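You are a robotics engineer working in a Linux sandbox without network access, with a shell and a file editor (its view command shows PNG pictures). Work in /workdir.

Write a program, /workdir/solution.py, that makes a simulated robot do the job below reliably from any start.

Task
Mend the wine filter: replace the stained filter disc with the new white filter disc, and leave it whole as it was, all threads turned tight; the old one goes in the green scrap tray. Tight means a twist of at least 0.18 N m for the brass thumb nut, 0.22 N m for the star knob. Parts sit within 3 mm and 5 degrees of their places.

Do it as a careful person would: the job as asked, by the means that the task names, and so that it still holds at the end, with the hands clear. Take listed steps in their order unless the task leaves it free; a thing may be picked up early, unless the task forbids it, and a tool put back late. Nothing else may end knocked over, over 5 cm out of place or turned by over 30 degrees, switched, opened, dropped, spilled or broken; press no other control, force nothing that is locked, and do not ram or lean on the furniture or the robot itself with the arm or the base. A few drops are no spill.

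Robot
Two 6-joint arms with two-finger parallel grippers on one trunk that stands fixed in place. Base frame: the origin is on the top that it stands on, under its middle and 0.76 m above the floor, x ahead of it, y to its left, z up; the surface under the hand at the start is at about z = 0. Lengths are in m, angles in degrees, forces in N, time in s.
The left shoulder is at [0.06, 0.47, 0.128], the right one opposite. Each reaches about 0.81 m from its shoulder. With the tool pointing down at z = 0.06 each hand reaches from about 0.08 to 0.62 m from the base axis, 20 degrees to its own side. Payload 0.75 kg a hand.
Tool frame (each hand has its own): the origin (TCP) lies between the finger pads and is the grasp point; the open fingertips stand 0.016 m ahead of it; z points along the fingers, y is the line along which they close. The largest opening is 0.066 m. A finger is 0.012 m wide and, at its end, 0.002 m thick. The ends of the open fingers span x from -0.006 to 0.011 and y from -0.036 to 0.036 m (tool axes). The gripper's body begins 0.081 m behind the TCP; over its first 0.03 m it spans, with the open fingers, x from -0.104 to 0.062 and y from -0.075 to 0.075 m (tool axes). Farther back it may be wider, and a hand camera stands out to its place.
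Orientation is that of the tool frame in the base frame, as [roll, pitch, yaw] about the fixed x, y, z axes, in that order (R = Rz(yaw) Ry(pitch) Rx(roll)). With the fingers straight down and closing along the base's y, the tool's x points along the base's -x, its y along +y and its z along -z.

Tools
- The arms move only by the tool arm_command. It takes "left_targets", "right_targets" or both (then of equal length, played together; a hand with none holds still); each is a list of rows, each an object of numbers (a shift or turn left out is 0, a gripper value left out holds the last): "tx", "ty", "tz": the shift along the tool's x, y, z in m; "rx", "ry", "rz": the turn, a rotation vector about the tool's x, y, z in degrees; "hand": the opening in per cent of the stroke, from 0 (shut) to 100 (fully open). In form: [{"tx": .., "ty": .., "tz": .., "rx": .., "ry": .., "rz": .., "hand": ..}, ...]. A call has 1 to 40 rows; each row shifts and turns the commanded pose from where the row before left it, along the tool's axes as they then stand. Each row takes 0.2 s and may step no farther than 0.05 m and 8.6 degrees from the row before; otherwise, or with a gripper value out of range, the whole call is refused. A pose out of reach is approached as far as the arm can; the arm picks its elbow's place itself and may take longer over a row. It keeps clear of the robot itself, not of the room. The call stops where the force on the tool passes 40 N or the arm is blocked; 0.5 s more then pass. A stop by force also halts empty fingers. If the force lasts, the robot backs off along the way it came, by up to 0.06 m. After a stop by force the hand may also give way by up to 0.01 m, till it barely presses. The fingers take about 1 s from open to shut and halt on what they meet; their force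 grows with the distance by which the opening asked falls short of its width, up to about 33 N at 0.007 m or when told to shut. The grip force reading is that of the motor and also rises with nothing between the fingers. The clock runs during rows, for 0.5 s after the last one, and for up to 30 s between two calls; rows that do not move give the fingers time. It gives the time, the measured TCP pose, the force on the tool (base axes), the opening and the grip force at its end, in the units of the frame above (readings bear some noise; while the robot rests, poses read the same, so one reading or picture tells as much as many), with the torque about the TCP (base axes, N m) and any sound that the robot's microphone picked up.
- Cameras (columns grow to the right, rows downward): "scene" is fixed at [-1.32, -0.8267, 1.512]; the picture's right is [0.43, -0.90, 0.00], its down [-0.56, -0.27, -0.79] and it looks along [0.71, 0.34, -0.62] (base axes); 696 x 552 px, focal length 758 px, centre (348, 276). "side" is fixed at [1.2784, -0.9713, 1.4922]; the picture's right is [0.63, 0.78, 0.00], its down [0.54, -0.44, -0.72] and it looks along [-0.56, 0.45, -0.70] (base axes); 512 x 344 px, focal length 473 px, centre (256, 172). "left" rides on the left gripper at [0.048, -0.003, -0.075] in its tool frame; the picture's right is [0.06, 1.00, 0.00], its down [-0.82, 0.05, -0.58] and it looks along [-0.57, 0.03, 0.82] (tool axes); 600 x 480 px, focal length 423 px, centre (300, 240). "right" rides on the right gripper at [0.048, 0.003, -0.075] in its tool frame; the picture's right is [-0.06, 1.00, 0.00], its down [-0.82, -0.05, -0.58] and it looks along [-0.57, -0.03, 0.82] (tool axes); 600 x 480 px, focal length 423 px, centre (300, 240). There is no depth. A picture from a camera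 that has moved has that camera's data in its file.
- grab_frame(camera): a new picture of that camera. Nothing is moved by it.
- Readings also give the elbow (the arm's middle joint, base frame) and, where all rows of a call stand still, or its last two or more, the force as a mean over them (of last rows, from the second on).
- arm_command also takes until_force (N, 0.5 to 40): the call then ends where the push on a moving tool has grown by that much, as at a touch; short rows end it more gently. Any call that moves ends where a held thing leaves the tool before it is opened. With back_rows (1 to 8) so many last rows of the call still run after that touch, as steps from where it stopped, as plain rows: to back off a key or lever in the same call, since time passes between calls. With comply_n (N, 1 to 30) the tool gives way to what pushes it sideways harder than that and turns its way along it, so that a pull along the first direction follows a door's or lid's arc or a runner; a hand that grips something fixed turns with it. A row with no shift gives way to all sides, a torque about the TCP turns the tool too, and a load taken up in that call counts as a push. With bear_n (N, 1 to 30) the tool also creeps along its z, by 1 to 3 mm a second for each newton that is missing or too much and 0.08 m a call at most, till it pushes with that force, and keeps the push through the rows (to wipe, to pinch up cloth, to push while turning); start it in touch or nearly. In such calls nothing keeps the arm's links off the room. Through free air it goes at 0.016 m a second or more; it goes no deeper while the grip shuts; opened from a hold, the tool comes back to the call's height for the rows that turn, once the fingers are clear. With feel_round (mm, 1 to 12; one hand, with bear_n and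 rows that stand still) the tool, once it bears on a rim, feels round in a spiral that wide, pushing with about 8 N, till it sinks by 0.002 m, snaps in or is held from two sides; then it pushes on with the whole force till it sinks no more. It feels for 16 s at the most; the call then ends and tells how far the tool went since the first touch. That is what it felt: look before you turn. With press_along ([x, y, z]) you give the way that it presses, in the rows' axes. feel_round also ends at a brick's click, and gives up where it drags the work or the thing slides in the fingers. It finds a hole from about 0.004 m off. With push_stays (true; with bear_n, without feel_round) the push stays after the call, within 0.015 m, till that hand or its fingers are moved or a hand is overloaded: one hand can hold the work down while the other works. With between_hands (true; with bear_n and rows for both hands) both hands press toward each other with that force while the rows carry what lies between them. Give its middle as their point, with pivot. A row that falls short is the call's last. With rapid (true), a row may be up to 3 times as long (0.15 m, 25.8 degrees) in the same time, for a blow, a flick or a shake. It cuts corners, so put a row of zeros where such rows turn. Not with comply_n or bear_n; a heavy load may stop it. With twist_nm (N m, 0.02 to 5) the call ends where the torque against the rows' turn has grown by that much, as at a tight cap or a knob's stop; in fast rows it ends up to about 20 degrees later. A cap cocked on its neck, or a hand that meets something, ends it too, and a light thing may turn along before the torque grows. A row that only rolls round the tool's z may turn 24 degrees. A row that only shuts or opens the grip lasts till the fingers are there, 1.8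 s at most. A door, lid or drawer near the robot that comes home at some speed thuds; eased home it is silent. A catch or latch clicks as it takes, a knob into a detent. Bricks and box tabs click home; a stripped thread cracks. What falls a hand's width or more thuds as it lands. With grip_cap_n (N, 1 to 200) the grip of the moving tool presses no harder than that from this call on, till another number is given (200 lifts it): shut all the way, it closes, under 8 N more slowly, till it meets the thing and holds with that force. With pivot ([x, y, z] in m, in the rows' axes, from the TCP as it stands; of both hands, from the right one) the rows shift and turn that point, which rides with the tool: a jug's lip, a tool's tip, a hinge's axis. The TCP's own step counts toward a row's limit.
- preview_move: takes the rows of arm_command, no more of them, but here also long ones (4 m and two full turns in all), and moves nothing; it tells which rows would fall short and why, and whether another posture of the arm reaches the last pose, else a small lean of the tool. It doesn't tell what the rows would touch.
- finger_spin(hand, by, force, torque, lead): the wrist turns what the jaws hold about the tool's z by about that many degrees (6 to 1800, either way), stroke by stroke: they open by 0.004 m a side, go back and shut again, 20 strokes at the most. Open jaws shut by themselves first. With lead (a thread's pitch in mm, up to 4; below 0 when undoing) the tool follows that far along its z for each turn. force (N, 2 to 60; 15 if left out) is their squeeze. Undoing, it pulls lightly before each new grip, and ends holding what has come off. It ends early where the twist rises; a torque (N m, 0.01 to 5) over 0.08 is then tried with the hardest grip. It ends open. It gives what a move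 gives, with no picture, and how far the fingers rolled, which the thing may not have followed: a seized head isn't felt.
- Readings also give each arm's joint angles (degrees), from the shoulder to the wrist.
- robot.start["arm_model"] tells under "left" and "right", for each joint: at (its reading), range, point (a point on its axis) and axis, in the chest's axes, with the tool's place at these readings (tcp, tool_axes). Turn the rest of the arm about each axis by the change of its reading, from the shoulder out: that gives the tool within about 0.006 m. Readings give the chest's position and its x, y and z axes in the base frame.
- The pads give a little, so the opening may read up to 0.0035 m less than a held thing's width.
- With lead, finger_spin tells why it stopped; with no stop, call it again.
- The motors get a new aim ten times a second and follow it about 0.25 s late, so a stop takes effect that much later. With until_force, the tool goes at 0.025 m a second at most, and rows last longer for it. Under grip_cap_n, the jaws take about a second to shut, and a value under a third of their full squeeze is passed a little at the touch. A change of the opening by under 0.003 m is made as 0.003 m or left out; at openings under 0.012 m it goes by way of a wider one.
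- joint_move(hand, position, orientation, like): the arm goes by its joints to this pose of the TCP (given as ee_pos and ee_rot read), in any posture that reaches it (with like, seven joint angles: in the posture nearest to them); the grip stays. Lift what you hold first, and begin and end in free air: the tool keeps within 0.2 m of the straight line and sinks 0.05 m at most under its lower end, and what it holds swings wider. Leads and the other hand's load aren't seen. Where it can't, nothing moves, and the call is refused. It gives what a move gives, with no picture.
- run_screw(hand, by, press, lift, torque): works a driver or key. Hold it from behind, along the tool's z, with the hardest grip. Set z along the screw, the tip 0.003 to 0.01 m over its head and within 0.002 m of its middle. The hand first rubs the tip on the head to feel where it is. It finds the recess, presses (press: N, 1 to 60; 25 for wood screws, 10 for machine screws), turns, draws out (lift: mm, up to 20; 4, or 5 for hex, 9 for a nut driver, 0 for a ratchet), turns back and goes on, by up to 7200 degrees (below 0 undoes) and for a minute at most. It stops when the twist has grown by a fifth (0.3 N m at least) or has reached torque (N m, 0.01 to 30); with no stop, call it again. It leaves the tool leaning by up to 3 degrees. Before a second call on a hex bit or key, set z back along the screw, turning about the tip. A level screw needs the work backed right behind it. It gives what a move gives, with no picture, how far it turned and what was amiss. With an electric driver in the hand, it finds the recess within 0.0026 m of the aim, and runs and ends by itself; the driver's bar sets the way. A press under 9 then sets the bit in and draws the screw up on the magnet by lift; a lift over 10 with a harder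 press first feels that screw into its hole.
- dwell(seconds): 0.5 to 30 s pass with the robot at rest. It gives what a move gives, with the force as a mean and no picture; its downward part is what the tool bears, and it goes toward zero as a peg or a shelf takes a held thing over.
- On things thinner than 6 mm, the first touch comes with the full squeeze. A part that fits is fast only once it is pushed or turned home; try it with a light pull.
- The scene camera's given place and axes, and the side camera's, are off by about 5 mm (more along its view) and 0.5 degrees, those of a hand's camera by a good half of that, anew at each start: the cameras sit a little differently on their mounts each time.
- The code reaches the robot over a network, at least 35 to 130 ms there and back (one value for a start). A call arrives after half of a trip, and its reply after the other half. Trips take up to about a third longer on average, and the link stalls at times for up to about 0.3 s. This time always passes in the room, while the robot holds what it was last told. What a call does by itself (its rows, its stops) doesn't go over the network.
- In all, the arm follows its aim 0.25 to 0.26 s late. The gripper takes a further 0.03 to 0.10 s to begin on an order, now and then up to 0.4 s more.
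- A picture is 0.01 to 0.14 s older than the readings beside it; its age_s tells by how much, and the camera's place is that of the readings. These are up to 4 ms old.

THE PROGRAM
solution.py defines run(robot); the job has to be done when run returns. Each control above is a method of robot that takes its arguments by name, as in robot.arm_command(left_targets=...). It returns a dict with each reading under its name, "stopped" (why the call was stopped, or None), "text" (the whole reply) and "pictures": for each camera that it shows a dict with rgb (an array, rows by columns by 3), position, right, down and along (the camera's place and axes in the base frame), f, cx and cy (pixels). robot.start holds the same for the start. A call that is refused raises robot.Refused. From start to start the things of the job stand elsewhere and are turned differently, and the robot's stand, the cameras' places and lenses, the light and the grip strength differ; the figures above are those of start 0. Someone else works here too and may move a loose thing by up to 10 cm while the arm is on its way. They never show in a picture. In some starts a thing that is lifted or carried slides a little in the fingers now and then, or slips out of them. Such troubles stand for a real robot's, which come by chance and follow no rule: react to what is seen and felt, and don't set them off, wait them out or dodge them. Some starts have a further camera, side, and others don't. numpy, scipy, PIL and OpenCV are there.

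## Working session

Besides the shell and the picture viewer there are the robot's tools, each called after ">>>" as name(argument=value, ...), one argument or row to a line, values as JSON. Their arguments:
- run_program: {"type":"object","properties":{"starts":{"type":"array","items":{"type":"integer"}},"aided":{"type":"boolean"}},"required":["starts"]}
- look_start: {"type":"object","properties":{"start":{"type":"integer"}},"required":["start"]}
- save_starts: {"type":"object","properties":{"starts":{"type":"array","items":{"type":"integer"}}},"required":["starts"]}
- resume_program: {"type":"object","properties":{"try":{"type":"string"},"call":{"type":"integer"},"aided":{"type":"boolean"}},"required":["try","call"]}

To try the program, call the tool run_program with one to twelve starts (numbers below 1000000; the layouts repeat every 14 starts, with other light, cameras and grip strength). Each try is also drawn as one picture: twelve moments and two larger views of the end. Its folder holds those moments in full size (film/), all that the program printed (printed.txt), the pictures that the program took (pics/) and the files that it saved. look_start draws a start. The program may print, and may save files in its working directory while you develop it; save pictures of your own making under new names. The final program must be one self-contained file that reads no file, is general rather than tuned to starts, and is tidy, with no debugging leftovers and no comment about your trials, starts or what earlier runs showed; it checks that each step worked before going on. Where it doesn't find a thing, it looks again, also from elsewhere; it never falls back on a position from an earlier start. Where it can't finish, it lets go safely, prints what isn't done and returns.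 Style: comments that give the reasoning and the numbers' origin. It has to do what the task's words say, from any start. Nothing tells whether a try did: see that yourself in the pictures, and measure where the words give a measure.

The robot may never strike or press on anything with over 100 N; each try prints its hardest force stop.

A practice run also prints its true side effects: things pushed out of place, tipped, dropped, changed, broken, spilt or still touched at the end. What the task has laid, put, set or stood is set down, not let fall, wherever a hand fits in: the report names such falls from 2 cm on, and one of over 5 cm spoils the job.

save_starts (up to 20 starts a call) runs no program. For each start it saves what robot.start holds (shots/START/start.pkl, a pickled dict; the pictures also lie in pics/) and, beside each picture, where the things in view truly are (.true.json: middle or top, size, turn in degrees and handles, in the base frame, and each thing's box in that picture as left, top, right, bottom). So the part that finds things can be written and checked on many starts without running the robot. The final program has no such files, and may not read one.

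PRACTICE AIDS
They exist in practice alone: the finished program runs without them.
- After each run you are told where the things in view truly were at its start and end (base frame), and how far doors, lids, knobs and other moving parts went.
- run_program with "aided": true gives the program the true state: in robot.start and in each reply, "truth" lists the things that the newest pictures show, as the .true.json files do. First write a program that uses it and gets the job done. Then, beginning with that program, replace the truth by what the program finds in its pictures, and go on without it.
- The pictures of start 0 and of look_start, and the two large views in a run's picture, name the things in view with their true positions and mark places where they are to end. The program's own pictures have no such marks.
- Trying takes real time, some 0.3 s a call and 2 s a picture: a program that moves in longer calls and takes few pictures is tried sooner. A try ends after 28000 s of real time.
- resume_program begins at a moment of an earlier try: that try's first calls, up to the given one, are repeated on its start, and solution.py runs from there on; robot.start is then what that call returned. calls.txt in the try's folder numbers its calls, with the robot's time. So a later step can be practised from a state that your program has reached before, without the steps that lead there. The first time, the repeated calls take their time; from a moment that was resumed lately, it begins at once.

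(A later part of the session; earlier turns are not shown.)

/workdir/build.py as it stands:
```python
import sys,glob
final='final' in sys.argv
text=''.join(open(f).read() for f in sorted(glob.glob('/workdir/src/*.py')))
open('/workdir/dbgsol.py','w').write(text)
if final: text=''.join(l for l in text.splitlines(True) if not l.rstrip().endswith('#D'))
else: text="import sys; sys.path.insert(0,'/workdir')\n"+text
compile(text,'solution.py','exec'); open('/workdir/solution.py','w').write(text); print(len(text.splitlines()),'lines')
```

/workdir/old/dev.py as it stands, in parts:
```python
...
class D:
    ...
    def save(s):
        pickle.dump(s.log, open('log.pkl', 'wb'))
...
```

>>> run_program(
  starts=[120,121,122,123,124,125,126,127,128,129,130,131],
)

```text
start 120: the program ran to its end; ended at 1134 s after 875 calls; force stops 0; side effects: none; picture: runs/052_start120/film.png
truly, at the start (base frame, m): white filter disc middle [0.245, -0.007, 0.048], turned -90.0 degrees; white filter disc middle [0.27, 0.208, 0.028], turned -90.0 degrees; filter dome middle [0.245, -0.007, 0.078], turned -90.0 degrees; brass thumb nut middle [0.245, -0.007, 0.097], turned -90.0 degrees; star knob middle [0.245, -0.007, 0.14], turned -90.0 degrees; stained filter disc middle [0.245, -0.007, 0.076], turned -90.0 degrees; green scrap tray top [0.304, -0.253, 0.004], turned -75.0 degrees; wine filter base middle [0.245, -0.007, 0.067], turned -90.0 degrees; disc board middle [0.27, 0.208, 0.015], turned -90.0 degrees; scrap tray middle [0.304, -0.253, 0.014], turned -75.0 degrees; glass middle [0.601, 0.155, 0.045], turned -169.0 degrees; water carafe middle [0.61, 0.278, 0.105], turned 180.0 degrees
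truly, at the end (base frame, m): white filter disc middle [0.247, -0.005, 0.048], turned -88.0 degrees; white filter disc middle [0.246, -0.003, 0.076], turned -108.0 degrees; filter dome middle [0.247, -0.005, 0.078], turned -88.0 degrees; brass thumb nut middle [0.247, -0.004, 0.097], turned -36.0 degrees; star knob middle [0.247, -0.004, 0.139], turned 14.0 degrees; stained filter disc middle [0.312, -0.249, 0.018], turned -115.0 degrees; green scrap tray top [0.304, -0.253, 0.004], turned -75.0 degrees; scrap tray middle [0.304, -0.253, 0.014], turned -75.0 degrees; wine filter leaflet middle [0.559, -0.429, 0.133], turned -91.0 degrees; orange middle [0.52, 0.463, 0.038], turned -178.0 degrees; disc board middle [0.27, 0.208, 0.015], turned -90.0 degrees; fruit bowl middle [0.555, 0.453, 0.036], turned 180.0 degrees; apple middle [0.592, 0.454, 0.037], turned -179.0 degrees; water carafe middle [0.61, 0.278, 0.105], turned 180.0 degrees
Trying again: the star knob wasn't gripped
The filter is mended.

start 121: the program ran to its end; ended at 1001 s after 735 calls; force stops 0; side effects: none; picture: runs/052_start121/film.png
truly, at the start (base frame, m): white filter disc middle [0.145, 0.043, 0.048], turned -90.0 degrees; white filter disc middle [0.17, 0.258, 0.028], turned -90.0 degrees; filter dome middle [0.145, 0.043, 0.078], turned -90.0 degrees; brass thumb nut middle [0.145, 0.043, 0.097], turned -90.0 degrees; star knob middle [0.145, 0.043, 0.14], turned -90.0 degrees; stained filter disc middle [0.145, 0.043, 0.076], turned -90.0 degrees; green scrap tray top [0.213, -0.173, 0.004], turned -95.0 degrees; wine filter leaflet middle [0.451, -0.391, 0.133], turned -91.0 degrees; disc board middle [0.17, 0.258, 0.015], turned -90.0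 degrees; water carafe middle [0.51, 0.328, 0.105], turned 180.0 degrees; glass middle [0.494, 0.215, 0.045], turned 159.0 degrees; wine filter base middle [0.145, 0.043, 0.067], turned -90.0 degrees; orange middle [0.42, 0.513, 0.038], turned -177.0 degrees; fruit bowl middle [0.455, 0.503, 0.036], turned -180.0 degrees; scrap tray middle [0.213, -0.173, 0.014], turned -95.0 degrees; apple middle [0.492, 0.504, 0.037], turned -179.0 degrees
truly, at the end (base frame, m): white filter disc middle [0.144, 0.044, 0.048], turned -92.0 degrees; white filter disc middle [0.143, 0.045, 0.076], turned -107.0 degrees; filter dome middle [0.144, 0.044, 0.078], turned -91.0 degrees; brass thumb nut middle [0.144, 0.045, 0.097], turned 17.0 degrees; star knob middle [0.144, 0.045, 0.139], turned 17.0 degrees; stained filter disc middle [0.213, -0.165, 0.018], turned -109.0 degrees; green scrap tray top [0.214, -0.173, 0.004], turned -95.0 degrees; wine filter leaflet middle [0.451, -0.391, 0.133], turned -91.0 degrees; orange middle [0.42, 0.513, 0.038], turned -177.0 degrees; water carafe middle [0.51, 0.328, 0.105], turned 180.0 degrees; fruit bowl middle [0.455, 0.503, 0.036], turned -180.0 degrees; apple middle [0.492, 0.504, 0.037], turned -179.0 degrees; disc board middle [0.17, 0.258, 0.015], turned -90.0 degrees; scrap tray middle [0.214, -0.173, 0.014], turned -95.0 degrees; glass middle [0.494, 0.215, 0.045], turned 159.0 degrees
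The filter is mended.

start 122: the program ran to its end; ended at 993 s after 751 calls; force stops 0; side effects: none; picture: runs/052_start122/film.png
truly, at the start (base frame, m): white filter disc middle [0.245, 0.043, 0.048], turned -90.0 degrees; white filter disc middle [0.27, 0.258, 0.028], turned -90.0 degrees; filter dome middle [0.245, 0.043, 0.078], turned -90.0 degrees; brass thumb nut middle [0.245, 0.043, 0.097], turned -90.0 degrees; star knob middle [0.245, 0.043, 0.14], turned -90.0 degrees; stained filter disc middle [0.245, 0.043, 0.076], turned -90.0 degrees; green scrap tray top [0.29, -0.198, 0.004], turned -85.0 degrees; wine filter base middle [0.245, 0.043, 0.067], turned -90.0 degrees; scrap tray middle [0.29, -0.198, 0.014], turned -85.0 degrees; disc board middle [0.27, 0.258, 0.015], turned -90.0 degrees; glass middle [0.572, 0.172, 0.045], turned -166.0 degrees
truly, at the end (base frame, m): white filter disc middle [0.247, 0.045, 0.048], turned -172.0 degrees; white filter disc middle [0.247, 0.045, 0.076], turned 159.0 degrees; filter dome middle [0.248, 0.046, 0.078], turned -88.0 degrees; brass thumb nut middle [0.247, 0.046, 0.097], turned 29.0 degrees; star knob middle [0.247, 0.046, 0.139], turned 25.0 degrees; stained filter disc middle [0.295, -0.19, 0.018], turned -108.0 degrees; green scrap tray top [0.29, -0.198, 0.004], turned -85.0 degrees; wine filter leaflet middle [0.545, -0.399, 0.133], turned -88.0 degrees; disc board middle [0.269, 0.259, 0.015], turned -90.0 degrees; orange middle [0.52, 0.513, 0.038], turned -178.0 degrees; scrap tray middle [0.29, -0.198, 0.014], turned -85.0 degrees; fruit bowl middle [0.555, 0.503, 0.036], turned 180.0 degrees; water carafe middle [0.61, 0.328, 0.105], turned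 180.0 degrees; apple middle [0.592, 0.504, 0.037], turned -179.0 degrees
The filter is mended.

start 123: the program ran to its end; ended at 1085 s after 787 calls; force stops 0; side effects: none; picture: runs/052_start123/film.png
truly, at the start (base frame, m): white filter disc middle [0.245, -0.007, 0.048], turned -90.0 degrees; white filter disc middle [0.27, 0.208, 0.028], turned -90.0 degrees; filter dome middle [0.245, -0.007, 0.078], turned -90.0 degrees; brass thumb nut middle [0.245, -0.007, 0.097], turned -90.0 degrees; star knob middle [0.245, -0.007, 0.14], turned -90.0 degrees; stained filter disc middle [0.245, -0.007, 0.076], turned -90.0 degrees; green scrap tray top [0.301, -0.233, 0.004], turned -103.0 degrees; wine filter base middle [0.245, -0.007, 0.067], turned -90.0 degrees; disc board middle [0.27, 0.208, 0.015], turned -90.0 degrees; scrap tray middle [0.301, -0.233, 0.014], turned -103.0 degrees; glass middle [0.586, 0.148, 0.045], turned -140.0 degrees; water carafe middle [0.61, 0.278, 0.105], turned 180.0 degrees; wine filter leaflet middle [0.535, -0.398, 0.133], turned -90.0 degrees
truly, at the end (base frame, m): white filter disc middle [0.246, -0.004, 0.048], turned -88.0 degrees; white filter disc middle [0.247, -0.004, 0.076], turned -108.0 degrees; filter dome middle [0.246, -0.003, 0.078], turned -84.0 degrees; star knob middle [0.246, -0.004, 0.139], turned 24.0 degrees; stained filter disc middle [0.305, -0.23, 0.018], turned -114.0 degrees; green scrap tray top [0.301, -0.233, 0.004], turned -103.0 degrees; wine filter leaflet middle [0.535, -0.398, 0.133], turned -90.0 degrees; scrap tray middle [0.301, -0.233, 0.014], turned -103.0 degrees; orange middle [0.519, 0.465, 0.038], turned -177.0 degrees; disc board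 middle [0.27, 0.208, 0.015], turned -90.0 degrees; fruit bowl middle [0.555, 0.455, 0.036], turned -180.0 degrees; apple middle [0.592, 0.457, 0.037], turned -179.0 degrees; water carafe middle [0.61, 0.278, 0.105], turned 180.0 degrees
Trying again: the dome slipped from the fingers
Trying again: the thumb nut slipped from the fingers
The filter is mended.

start 124: the program ran to its end; ended at 1052 s after 784 calls; force stops 0; side effects: none; picture: runs/052_start124/film.png
truly, at the start (base frame, m): white filter disc middle [0.195, -0.007, 0.048], turned -90.0 degrees; white filter disc middle [0.22, 0.208, 0.028], turned -90.0 degrees; filter dome middle [0.195, -0.007, 0.078], turned -90.0 degrees; star knob middle [0.195, -0.007, 0.14], turned -90.0 degrees; stained filter disc middle [0.195, -0.007, 0.076], turned -90.0 degrees; green scrap tray top [0.25, -0.226, 0.004], turned -83.0 degrees; scrap tray middle [0.25, -0.226, 0.014], turned -83.0 degrees; wine filter base middle [0.195, -0.007, 0.067], turned -90.0 degrees; disc board middle [0.22, 0.208, 0.015], turned -90.0 degrees; wine filter leaflet middle [0.503, -0.404, 0.133], turned -89.0 degrees; glass middle [0.564, 0.172, 0.045], turned -177.0 degrees; water carafe middle [0.56, 0.278, 0.105], turned 180.0 degrees
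truly, at the end (base frame, m): white filter disc middle [0.195, -0.008, 0.048], turned -90.0 degrees; white filter disc middle [0.195, -0.007, 0.076], turned -107.0 degrees; filter dome middle [0.196, -0.006, 0.078], turned -89.0 degrees; brass thumb nut middle [0.195, -0.007, 0.097], turned 22.0 degrees; star knob middle [0.195, -0.007, 0.139], turned 15.0 degrees; stained filter disc middle [0.253, -0.222, 0.018], turned -112.0 degrees; green scrap tray top [0.25, -0.226, 0.004], turned -83.0 degrees; wine filter leaflet middle [0.503, -0.404, 0.133], turned -89.0 degrees; orange middle [0.47, 0.463, 0.038], turned -177.0 degrees; scrap tray middle [0.25, -0.226, 0.014], turned -83.0 degrees; fruit bowl middle [0.505, 0.453, 0.036], turned -180.0 degrees; disc board middle [0.22, 0.208, 0.015], turned -90.0 degrees; apple middle [0.542, 0.454, 0.037], turned -179.0 degrees; water carafe middle [0.56, 0.278, 0.105], turned 180.0 degrees
The filter is mended.

start 125: the program ran to its end; ended at 1097 s after 796 calls; force stops 0; side effects: none; picture: runs/052_start125/film.png
truly, at the start (base frame, m): white filter disc middle [0.245, -0.007, 0.048], turned -90.0 degrees; white filter disc middle [0.27, 0.208, 0.028], turned -90.0 degrees; filter dome middle [0.245, -0.007, 0.078], turned -90.0 degrees; brass thumb nut middle [0.245, -0.007, 0.097], turned -90.0 degrees; star knob middle [0.245, -0.007, 0.14], turned -90.0 degrees; stained filter disc middle [0.245, -0.007, 0.076], turned -90.0 degrees; green scrap tray top [0.31, -0.251, 0.004], turned -85.0 degrees; wine filter base middle [0.245, -0.007, 0.067], turned -90.0 degrees; disc board middle [0.27, 0.208, 0.015], turned -90.0 degrees; scrap tray middle [0.31, -0.251, 0.014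], turned -85.0 degrees; glass middle [0.576, 0.135, 0.045], turned 173.0 degrees; water carafe middle [0.61, 0.278, 0.105], turned 180.0 degrees
truly, at the end (base frame, m): white filter disc middle [0.245, -0.007, 0.048], turned -90.0 degrees; white filter disc middle [0.246, -0.007, 0.076], turned -111.0 degrees; filter dome middle [0.246, -0.007, 0.078], turned -89.0 degrees; brass thumb nut middle [0.245, -0.006, 0.097], turned 28.0 degrees; star knob middle [0.245, -0.006, 0.139], turned 19.0 degrees; stained filter disc middle [0.314, -0.247, 0.018], turned -118.0 degrees; green scrap tray top [0.31, -0.251, 0.004], turned -85.0 degrees; wine filter leaflet middle [0.55, -0.396, 0.133], turned -90.0 degrees; scrap tray middle [0.31, -0.251, 0.014], turned -85.0 degrees; orange middle [0.52, 0.463, 0.038], turned -178.0 degrees; disc board middle [0.268, 0.21, 0.015], turned -90.0 degrees; fruit bowl middle [0.555, 0.453, 0.036], turned 180.0 degrees; apple middle [0.592, 0.454, 0.037], turned -179.0 degrees; water carafe middle [0.61, 0.278, 0.105], turned 180.0 degrees
The filter is mended.

start 126: the program ran to its end; ended at 1067 s after 808 calls; force stops 0; side effects: none; picture: runs/052_start126/film.png
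truly, at the start (base frame, m): white filter disc middle [0.145, 0.043, 0.048], turned -90.0 degrees; white filter disc middle [0.17, 0.258, 0.028], turned -90.0 degrees; filter dome middle [0.145, 0.043, 0.078], turned -90.0 degrees; brass thumb nut middle [0.145, 0.043, 0.097], turned -90.0 degrees; star knob middle [0.145, 0.043, 0.14], turned -90.0 degrees; stained filter disc middle [0.145, 0.043, 0.076], turned -90.0 degrees; green scrap tray top [0.22, -0.211, 0.004], turned -92.0 degrees; wine filter leaflet middle [0.45, -0.38, 0.133], turned -88.0 degrees; glass middle [0.465, 0.227, 0.045], turned -171.0 degrees; disc board middle [0.17, 0.258, 0.015], turned -90.0 degrees; water carafe middle [0.51, 0.328, 0.105], turned 180.0 degrees; wine filter base middle [0.145, 0.043, 0.067], turned -90.0 degrees; scrap tray middle [0.22, -0.211, 0.014], turned -92.0 degrees; orange middle [0.42, 0.513, 0.038], turned -177.0 degrees; fruit bowl middle [0.455, 0.503, 0.036], turned -180.0 degrees
truly, at the end (base frame, m): white filter disc middle [0.145, 0.043, 0.048], turned -90.0 degrees; white filter disc middle [0.145, 0.044, 0.076], turned -106.0 degrees; filter dome middle [0.145, 0.043, 0.078], turned -88.0 degrees; brass thumb nut middle [0.145, 0.044, 0.097], turned 17.0 degrees; star knob middle [0.145, 0.044, 0.139], turned 12.0 degrees; stained filter disc middle [0.221, -0.205, 0.018], turned -108.0 degrees; green scrap tray top [0.22, -0.21, 0.004], turned -92.0 degrees; wine filter leaflet middle [0.45, -0.38, 0.133], turned -88.0 degrees; orange middle [0.42, 0.513, 0.038], turned -177.0 degrees; water carafe middle [0.51, 0.328, 0.105], turned 180.0 degrees; fruit bowl middle [0.455, 0.503, 0.036], turned -180.0 degrees; apple middle [0.492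, 0.504, 0.037], turned -179.0 degrees; disc board middle [0.17, 0.259, 0.015], turned -90.0 degrees; scrap tray middle [0.22, -0.21, 0.014], turned -92.0 degrees; glass middle [0.465, 0.227, 0.045], turned -171.0 degrees
Trying again: the dome wasn't gripped
The filter is mended.

start 127: the program ran to its end; ended at 1024 s after 757 calls; force stops 0; side effects: none; picture: runs/052_start127/film.png
truly, at the start (base frame, m): white filter disc middle [0.245, -0.007, 0.048], turned -90.0 degrees; white filter disc middle [0.27, 0.208, 0.028], turned -90.0 degrees; filter dome middle [0.245, -0.007, 0.078], turned -90.0 degrees; brass thumb nut middle [0.245, -0.007, 0.097], turned -90.0 degrees; star knob middle [0.245, -0.007, 0.14], turned -90.0 degrees; stained filter disc middle [0.245, -0.007, 0.076], turned -90.0 degrees; green scrap tray top [0.314, -0.229, 0.004], turned -102.0 degrees; wine filter base middle [0.245, -0.007, 0.067], turned -90.0 degrees; disc board middle [0.27, 0.208, 0.015], turned -90.0 degrees; scrap tray middle [0.314, -0.229, 0.014], turned -102.0 degrees; glass middle [0.603, 0.15, 0.045], turned -170.0 degrees; water carafe middle [0.61, 0.278, 0.105], turned 180.0 degrees
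truly, at the end (base frame, m): white filter disc middle [0.245, -0.008, 0.048], turned -91.0 degrees; white filter disc middle [0.244, -0.007, 0.076], turned -109.0 degrees; filter dome middle [0.246, -0.007, 0.078], turned -89.0 degrees; brass thumb nut middle [0.245, -0.007, 0.097], turned 26.0 degrees; star knob middle [0.245, -0.007, 0.139], turned 19.0 degrees; stained filter disc middle [0.321, -0.223, 0.018], turned -117.0 degrees; green scrap tray top [0.314, -0.229, 0.004], turned -102.0 degrees; wine filter leaflet middle [0.54, -0.415, 0.133], turned -89.0 degrees; scrap tray middle [0.314, -0.229, 0.014], turned -102.0 degrees; orange middle [0.52, 0.463, 0.038], turned -178.0 degrees; disc board middle [0.268, 0.211, 0.015], turned -90.0 degrees; fruit bowl middle [0.555, 0.453, 0.036], turned 180.0 degrees; apple middle [0.592, 0.454, 0.037], turned -179.0 degrees; water carafe middle [0.61, 0.278, 0.105], turned 180.0 degrees
The filter is mended.

start 128: the program ran to its end; ended at 1073 s after 798 calls; force stops 0; side effects: none; picture: runs/052_start128/film.png
truly, at the start (base frame, m): white filter disc middle [0.245, -0.007, 0.048], turned -90.0 degrees; white filter disc middle [0.27, 0.208, 0.028], turned -90.0 degrees; filter dome middle [0.245, -0.007, 0.078], turned -90.0 degrees; brass thumb nut middle [0.245, -0.007, 0.097], turned -90.0 degrees; star knob middle [0.245, -0.007, 0.14], turned -90.0 degrees; stained filter disc middle [0.245, -0.007, 0.076], turned -90.0 degrees; green scrap tray top [0.302, -0.224, 0.004], turned -81.0 degrees; wine filter base middle [0.245, -0.007, 0.067], turned -90.0 degrees; disc board middle [0.27, 0.208, 0.015], turned -90.0 degrees; scrap tray middle [0.302, -0.224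, 0.014], turned -81.0 degrees; glass middle [0.598, 0.129, 0.045], turned 169.0 degrees; water carafe middle [0.61, 0.278, 0.105], turned 180.0 degrees
truly, at the end (base frame, m): white filter disc middle [0.245, -0.008, 0.048], turned -91.0 degrees; white filter disc middle [0.245, -0.008, 0.076], turned -110.0 degrees; filter dome middle [0.245, -0.006, 0.078], turned -92.0 degrees; brass thumb nut middle [0.245, -0.007, 0.097], turned 28.0 degrees; star knob middle [0.245, -0.007, 0.139], turned 19.0 degrees; stained filter disc middle [0.306, -0.216, 0.018], turned -112.0 degrees; green scrap tray top [0.302, -0.224, 0.004], turned -81.0 degrees; wine filter leaflet middle [0.549, -0.402, 0.133], turned -94.0 degrees; orange middle [0.503, 0.466, 0.038], turned -177.0 degrees; scrap tray middle [0.302, -0.224, 0.014], turned -81.0 degrees; disc board middle [0.269, 0.208, 0.015], turned -90.0 degrees; fruit bowl middle [0.539, 0.456, 0.036], turned -180.0 degrees; apple middle [0.576, 0.458, 0.037], turned -179.0 degrees; water carafe middle [0.61, 0.278, 0.105], turned 180.0 degrees
Trying again: the dome wasn't gripped
The filter is mended.

start 129: the program ran to its end; ended at 1028 s after 725 calls; force stops 0; side effects: none; picture: runs/052_start129/film.png
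truly, at the start (base frame, m): white filter disc middle [0.245, -0.007, 0.048], turned -90.0 degrees; white filter disc middle [0.27, 0.208, 0.028], turned -90.0 degrees; filter dome middle [0.245, -0.007, 0.078], turned -90.0 degrees; brass thumb nut middle [0.245, -0.007, 0.097], turned -90.0 degrees; star knob middle [0.245, -0.007, 0.14], turned -90.0 degrees; stained filter disc middle [0.245, -0.007, 0.076], turned -90.0 degrees; green scrap tray top [0.269, -0.274, 0.004], turned -92.0 degrees; disc board middle [0.27, 0.208, 0.015], turned -90.0 degrees; scrap tray middle [0.269, -0.274, 0.014], turned -92.0 degrees; wine filter base middle [0.245, -0.007, 0.067], turned -90.0 degrees; wine filter leaflet middle [0.553, -0.396, 0.133], turned -90.0 degrees; glass middle [0.585, 0.134, 0.045], turned -176.0 degrees; water carafe middle [0.61, 0.278, 0.105], turned 180.0 degrees
truly, at the end (base frame, m): white filter disc middle [0.246, -0.006, 0.048], turned -90.0 degrees; white filter disc middle [0.246, -0.007, 0.076], turned -108.0 degrees; filter dome middle [0.245, -0.007, 0.078], turned -88.0 degrees; brass thumb nut middle [0.245, -0.006, 0.097], turned 28.0 degrees; star knob middle [0.245, -0.006, 0.139], turned 20.0 degrees; stained filter disc middle [0.273, -0.268, 0.018], turned -114.0 degrees; green scrap tray top [0.27, -0.274, 0.004], turned -92.0 degrees; scrap tray middle [0.27, -0.274, 0.014], turned -92.0 degrees; wine filter leaflet middle [0.553, -0.396, 0.133], turned -90.0 degrees; orange middle [0.52, 0.463, 0.038], turned -178.0 degrees; disc board middle [0.27, 0.208, 0.015], turned -90.0 degrees; fruit bowl middle [0.555, 0.453, 0.036], turned 180.0 degrees; apple middle [0.592, 0.454, 0.037], turned -179.0 degrees; water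 carafe middle [0.61, 0.278, 0.105], turned 180.0 degrees
The filter is mended.

start 130: the program ran to its end; ended at 1042 s after 763 calls; force stops 0; side effects: none; picture: runs/052_start130/film.png
truly, at the start (base frame, m): white filter disc middle [0.245, -0.007, 0.048], turned -90.0 degrees; white filter disc middle [0.27, 0.208, 0.028], turned -90.0 degrees; filter dome middle [0.245, -0.007, 0.078], turned -90.0 degrees; brass thumb nut middle [0.245, -0.007, 0.097], turned -90.0 degrees; star knob middle [0.245, -0.007, 0.14], turned -90.0 degrees; stained filter disc middle [0.245, -0.007, 0.076], turned -90.0 degrees; green scrap tray top [0.313, -0.248, 0.004], turned -80.0 degrees; disc board middle [0.27, 0.208, 0.015], turned -90.0 degrees; scrap tray middle [0.313, -0.248, 0.014], turned -80.0 degrees; wine filter base middle [0.245, -0.007, 0.067], turned -90.0 degrees; wine filter leaflet middle [0.552, -0.424, 0.133], turned -90.0 degrees; glass middle [0.597, 0.13, 0.045], turned 156.0 degrees; water carafe middle [0.61, 0.278, 0.105], turned 180.0 degrees
truly, at the end (base frame, m): white filter disc middle [0.246, -0.007, 0.048], turned -91.0 degrees; white filter disc middle [0.245, -0.006, 0.076], turned -111.0 degrees; filter dome middle [0.245, -0.006, 0.078], turned -89.0 degrees; brass thumb nut middle [0.245, -0.007, 0.097], turned 19.0 degrees; star knob middle [0.245, -0.007, 0.139], turned 18.0 degrees; stained filter disc middle [0.319, -0.243, 0.018], turned -117.0 degrees; green scrap tray top [0.313, -0.248, 0.004], turned -80.0 degrees; wine filter leaflet middle [0.552, -0.424, 0.133], turned -90.0 degrees; scrap tray middle [0.313, -0.248, 0.014], turned -80.0 degrees; orange middle [0.52, 0.463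, 0.038], turned -178.0 degrees; disc board middle [0.27, 0.209, 0.015], turned -90.0 degrees; fruit bowl middle [0.555, 0.453, 0.036], turned 180.0 degrees; apple middle [0.592, 0.454, 0.037], turned -179.0 degrees; water carafe middle [0.61, 0.278, 0.105], turned 180.0 degrees
The filter is mended.

start 131: the program ran to its end; ended at 992 s after 718 calls; force stops 0; side effects: none; picture: runs/052_start131/film.png
truly, at the start (base frame, m): white filter disc middle [0.245, -0.007, 0.048], turned -90.0 degrees; white filter disc middle [0.27, 0.208, 0.028], turned -90.0 degrees; filter dome middle [0.245, -0.007, 0.078], turned -90.0 degrees; brass thumb nut middle [0.245, -0.007, 0.097], turned -90.0 degrees; star knob middle [0.245, -0.007, 0.14], turned -90.0 degrees; stained filter disc middle [0.245, -0.007, 0.076], turned -90.0 degrees; green scrap tray top [0.296, -0.219, 0.004], turned -93.0 degrees; wine filter base middle [0.245, -0.007, 0.067], turned -90.0 degrees; disc board middle [0.27, 0.208, 0.015], turned -90.0 degrees; scrap tray middle [0.296, -0.219, 0.014], turned -93.0 degrees; glass middle [0.591, 0.125, 0.045], turned -175.0 degrees; water carafe middle [0.61, 0.278, 0.105], turned 180.0 degrees
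truly, at the end (base frame, m): white filter disc middle [0.248, -0.001, 0.048], turned -85.0 degrees; white filter disc middle [0.249, -0.002, 0.076], turned -107.0 degrees; filter dome middle [0.249, -0.002, 0.078], turned -81.0 degrees; brass thumb nut middle [0.249, -0.001, 0.097], turned 35.0 degrees; star knob middle [0.249, -0.001, 0.139], turned 22.0 degrees; stained filter disc middle [0.301, -0.212, 0.018], turned -110.0 degrees; green scrap tray top [0.296, -0.219, 0.004], turned -93.0 degrees; wine filter leaflet middle [0.538, -0.439, 0.133], turned -89.0 degrees; orange middle [0.52, 0.463, 0.038], turned -178.0 degrees; scrap tray middle [0.296, -0.219, 0.014], turned -93.0 degrees; disc board middle [0.271, 0.206, 0.015], turned -90.0 degrees; fruit bowl middle [0.555, 0.453, 0.036], turned 180.0 degrees; apple middle [0.592, 0.454, 0.037], turned -179.0 degrees; water carafe middle [0.61, 0.278, 0.105], turned 180.0 degrees
The filter is mended.
```

```bash
cd /workdir && cmp solution.py old/final_051.py && echo same
head -c 900 runs/052_start122/calls.txt; echo; ls runs/052_start122 runs/052_start122/pics | head -16; ls runs/052_start122/pics | wc -l
```

```text
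same
1 1.1 s joint_move
2 1.9 s joint_move
3 2.8 s arm_command
4 4.4 s arm_command
5 7.5 s arm_command
6 8.5 s arm_command
7 9.8 s arm_command
8 11.6 s arm_command
9 11.6 s grab_frame
10 13.3 s arm_command
11 14.6 s arm_command
12 14.7 s grab_frame
13 16.8 s arm_command
14 18.7 s arm_command
15 18.8 s grab_frame
16 20.5 s arm_command
17 22.6 s arm_command
18 22.7 s grab_frame
19 24.3 s arm_command
20 25.8 s arm_command
21 27.2 s arm_command
22 27.2 s grab_frame
23 30.6 s arm_command
24 32.8 s arm_command
25 32.9 s grab_frame
26 36.7 s arm_command
27 38.9 s arm_command
28 39.0 s grab_frame
29 40.5 s arm_command
30 40.5 s grab_frame
31 43.2 s arm_command
32 45.0 s arm_command
33 45.0 s grab_frame
34 46.7 s arm_command
35 46.8 s grab_frame
36 49.2 s arm_command
37 50.1 s arm_command
38 50.2 s grab_frame
39 51.2 s arm_command
40 52.2 s arm_command
41 53.1 s arm_command
42 54.1 s arm_command
43 54
runs/052_start122:
calls.txt
film
film.png
pics
printed.txt
solution.py

runs/052_start122/pics:
000_left.json
000_left.png
000_right.json
000_right.png
000_scene.json
000_scene.png
010_left.json
166
```

View /workdir/runs/052_start123/film.png

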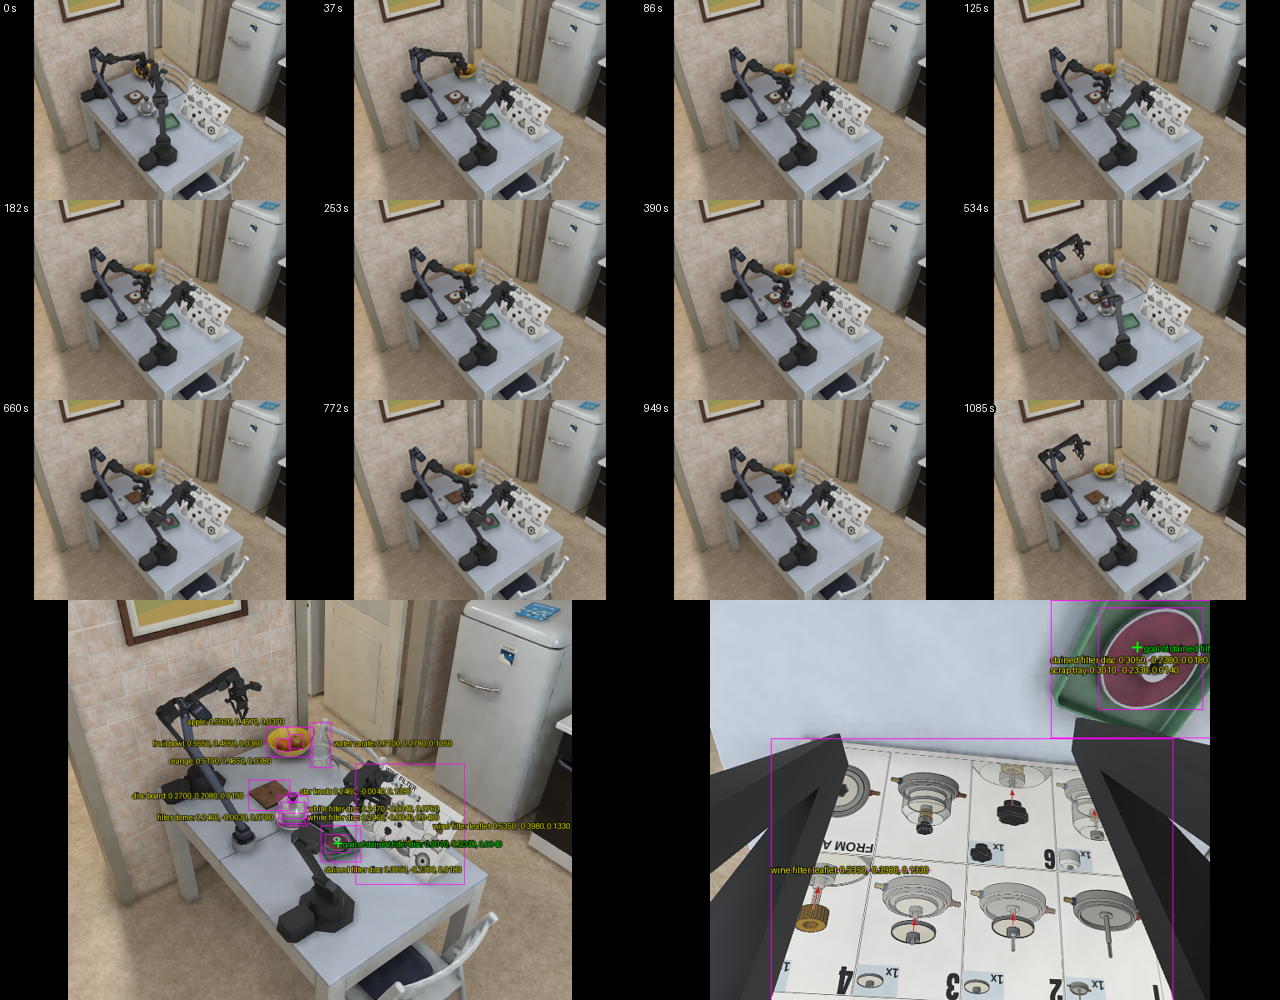

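```bash
cd /workdir && cat > cs.py <<'E'
# cs.py RUN_startN from to cols : contact sheet of the program's own pictures
import sys,glob,cv2,numpy as np
from PIL import Image
ims=[]
for a in sys.argv[2:]:
    d,lo,hi=a.split(':')
    fs=sorted([f for f in glob.glob('runs/%s/pics/*.png'%d) if not f.split('/')[-1].startswith('000')],key=lambda f:int(f.split('/')[-1].split('_')[0]))
    for i,f in list(enumerate(fs))[int(lo):int(hi)]:
        im=np.array(Image.open(f).convert('RGB')); cv2.putText(im,'%s #%d'%(d[-3:],i),(8,50),0,1.7,(255,0,0),4); ims.append(im)
c=int(sys.argv[1])
while len(ims)%c: ims.append(ims[0]*0)
im=np.vstack([np.hstack(ims[i:i+c]) for i in range(0,len(ims),c)]); s=1500/im.shape[1]
Image.fromarray(cv2.resize(im,None,fx=s,fy=s,interpolation=cv2.INTER_AREA)).save('v/a.png')
E
for s in 120 121 122 123 126 128; do echo $s $(ls runs/052_start$s/pics/*.png | wc -l); done; python3 cs.py 10 052_start123:-22:-12 052_start126:-22:-2 052_start128:-22:-2 052_start120:-20:999
```

```text
120 98
121 81
122 83
123 93
126 92
128 94
```

View /workdir/v/a.png

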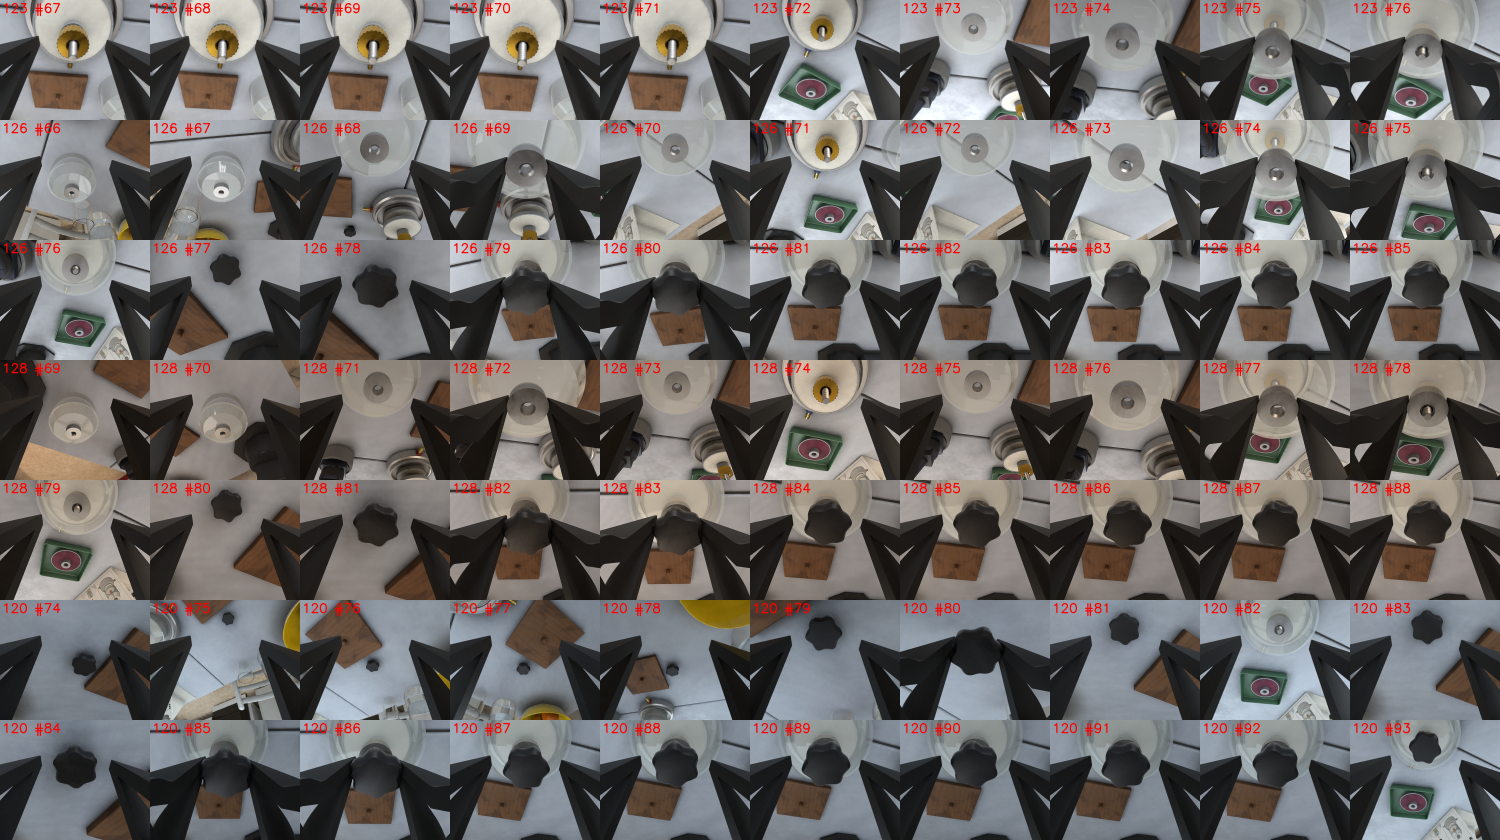

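```bash
cd /workdir; for d in runs/0[2-4]*; do [ -f $d/dbg.txt ] && grep -q "TIGHT" $d/dbg.txt && awk -v d=${d:5} '/TIGHT/{n++; t=$4} n==1&&/nut \(/{match($0,/nut \([^)]*\) t[0-9.]* y[-0-9.]*/); s=substr($0,RSTART+4,RLENGTH-4); if(RLENGTH>0&&!p){print d, t, s; p=1}}' $d/dbg.txt; done | awk '{printf "%s T%s z%s %s | ",substr($1,1,3)":"substr($1,10),$2,$5,$7}'; echo; python3 cs.py 9 052_start126:61:64 052_start128:64:67 052_start120:71:74 052_start120:55:64 052_start122:55:64
```

```text
026:7 T0.57 z97) y25.0 | 039:1 T0.56 z97) y26.0 | 039:2 T0.55 z97) y26.0 | 039:4 T0.54 z97) y26.0 | 040:14 T0.58 z97) y-4.0 | 040:19 T0.45 z97) y27.0 | 040:22 T0.44 z97) y27.0 | 040:24 T0.48 z97) y153.0 | 040:25 T0.47 z97) y25.0 | 040:26 T0.41 z97) y23.0 | 040:27 T0.47 z97) y28.0 | 042:43 T0.48 z97) y-10.0 | 042:45 T0.51 z97) y25.0 | 042:46 T0.47 z97) y26.0 | 042:47 T0.45 z97) y150.0 | 042:48 T0.48 z97) y12.0 | 042:49 T0.54 z97) y26.0 | 042:53 T0.47 z97) y28.0 | 042:54 T0.47 z97) y23.0 | 043:57 T0.46 z97) y64.0 | 043:58 T0.53 z97) y26.0 | 043:59 T0.42 z97) y39.0 | 043:61 T0.45 z97) y26.0 | 043:62 T0.4 z97) y46.0 | 043:64 T0.48 z97) y29.0 | 043:65 T0.51 z97) y51.0 | 043:66 T0.46 z97) y31.0 | 043:67 T0.42 z97) y24.0 | 047:70 T0.45 z97) y16.0 | 047:71 T0.46 z97) y26.0 | 047:72 T0.5 z97) y26.0 | 047:73 T0.45 z97) y27.0 | 047:74 T0.43 z97) y28.0 | 047:75 T0.5 z97) y27.0 | 047:76 T0.48 z97) y16.0 | 047:77 T0.47 z97) y27.0 | 047:78 T0.47 z97) y26.0 | 047:79 T0.5 z97) y20.0 | 047:80 T0.44 z97) y32.0 | 047:81 T0.49 z97) y27.0 | 
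```

View /workdir/v/a.png

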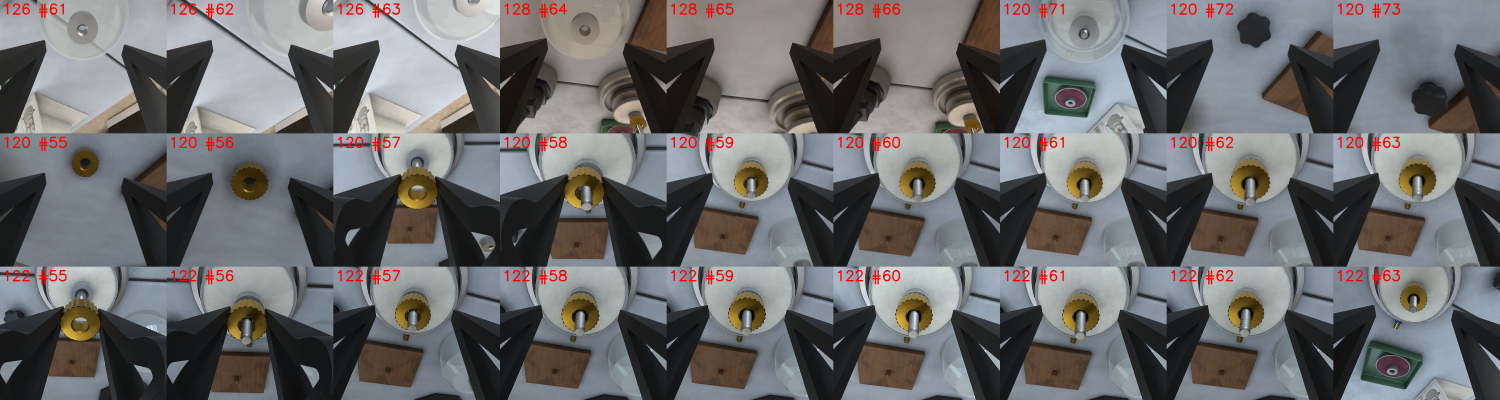

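```bash
cd /workdir
cat ex_chaos.py
```

```text
import sys; sys.path.insert(0,'/workdir')
import dbgsol as S
from dbgsol import *
ODDS={'star knob':0.6,'dome':0.6,'thumb nut':0.4,'stained disc':0.5,'new disc':0.4}
def run(robot):
    rng=np.random.default_rng(int(abs(robot.start['pictures']['scene']['position'][0])*1e6))
    done=set(); send0=Arm.send
    def send(self,told,hand=None,still=1,**o):
        f,g=sys._getframe(2).f_code.co_name,sys._getframe(3).f_code.co_name
        if self.load and f=='move' and g in('put_down','thread_on') and len(told)>6 and (self.load,g) not in done:
            part=self.load; done.add((part,g))
            if rng.random()<ODDS[part.name] and not (part is NEW and g=='put_down'):
                k=rng.integers(1,len(told)-1); rows=[]
                for n,q in enumerate(told[:k+2]):
                    new=self.rows_between(self.q_told,q); self.q_told=q
                    if n==k: new[0]['hand']=100
                    rows+=new
                self.read(self.robot.arm_command(**{self.side+'_targets':rows})); self.load=None
                say('CHAOS',part.name,g,k,len(told),mm(self.tcp))
                raise Slipped('the %s was dropped'%part.name)
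        return send0(self,told,hand,still,**o)
    Arm.send=send
    S.run(robot)
```

```bash
cd /workdir && python3 build.py && sed "s/^ODDS=.*/ODDS={'star knob':0.6,'dome':0.35,'thumb nut':0.6,'stained disc':0.4,'new disc':0.4}/" ex_chaos.py > solution.py && head -5 solution.py
```

```text
1600 lines
import sys; sys.path.insert(0,'/workdir')
import dbgsol as S
from dbgsol import *
ODDS={'star knob':0.6,'dome':0.35,'thumb nut':0.6,'stained disc':0.4,'new disc':0.4}
def run(robot):
```

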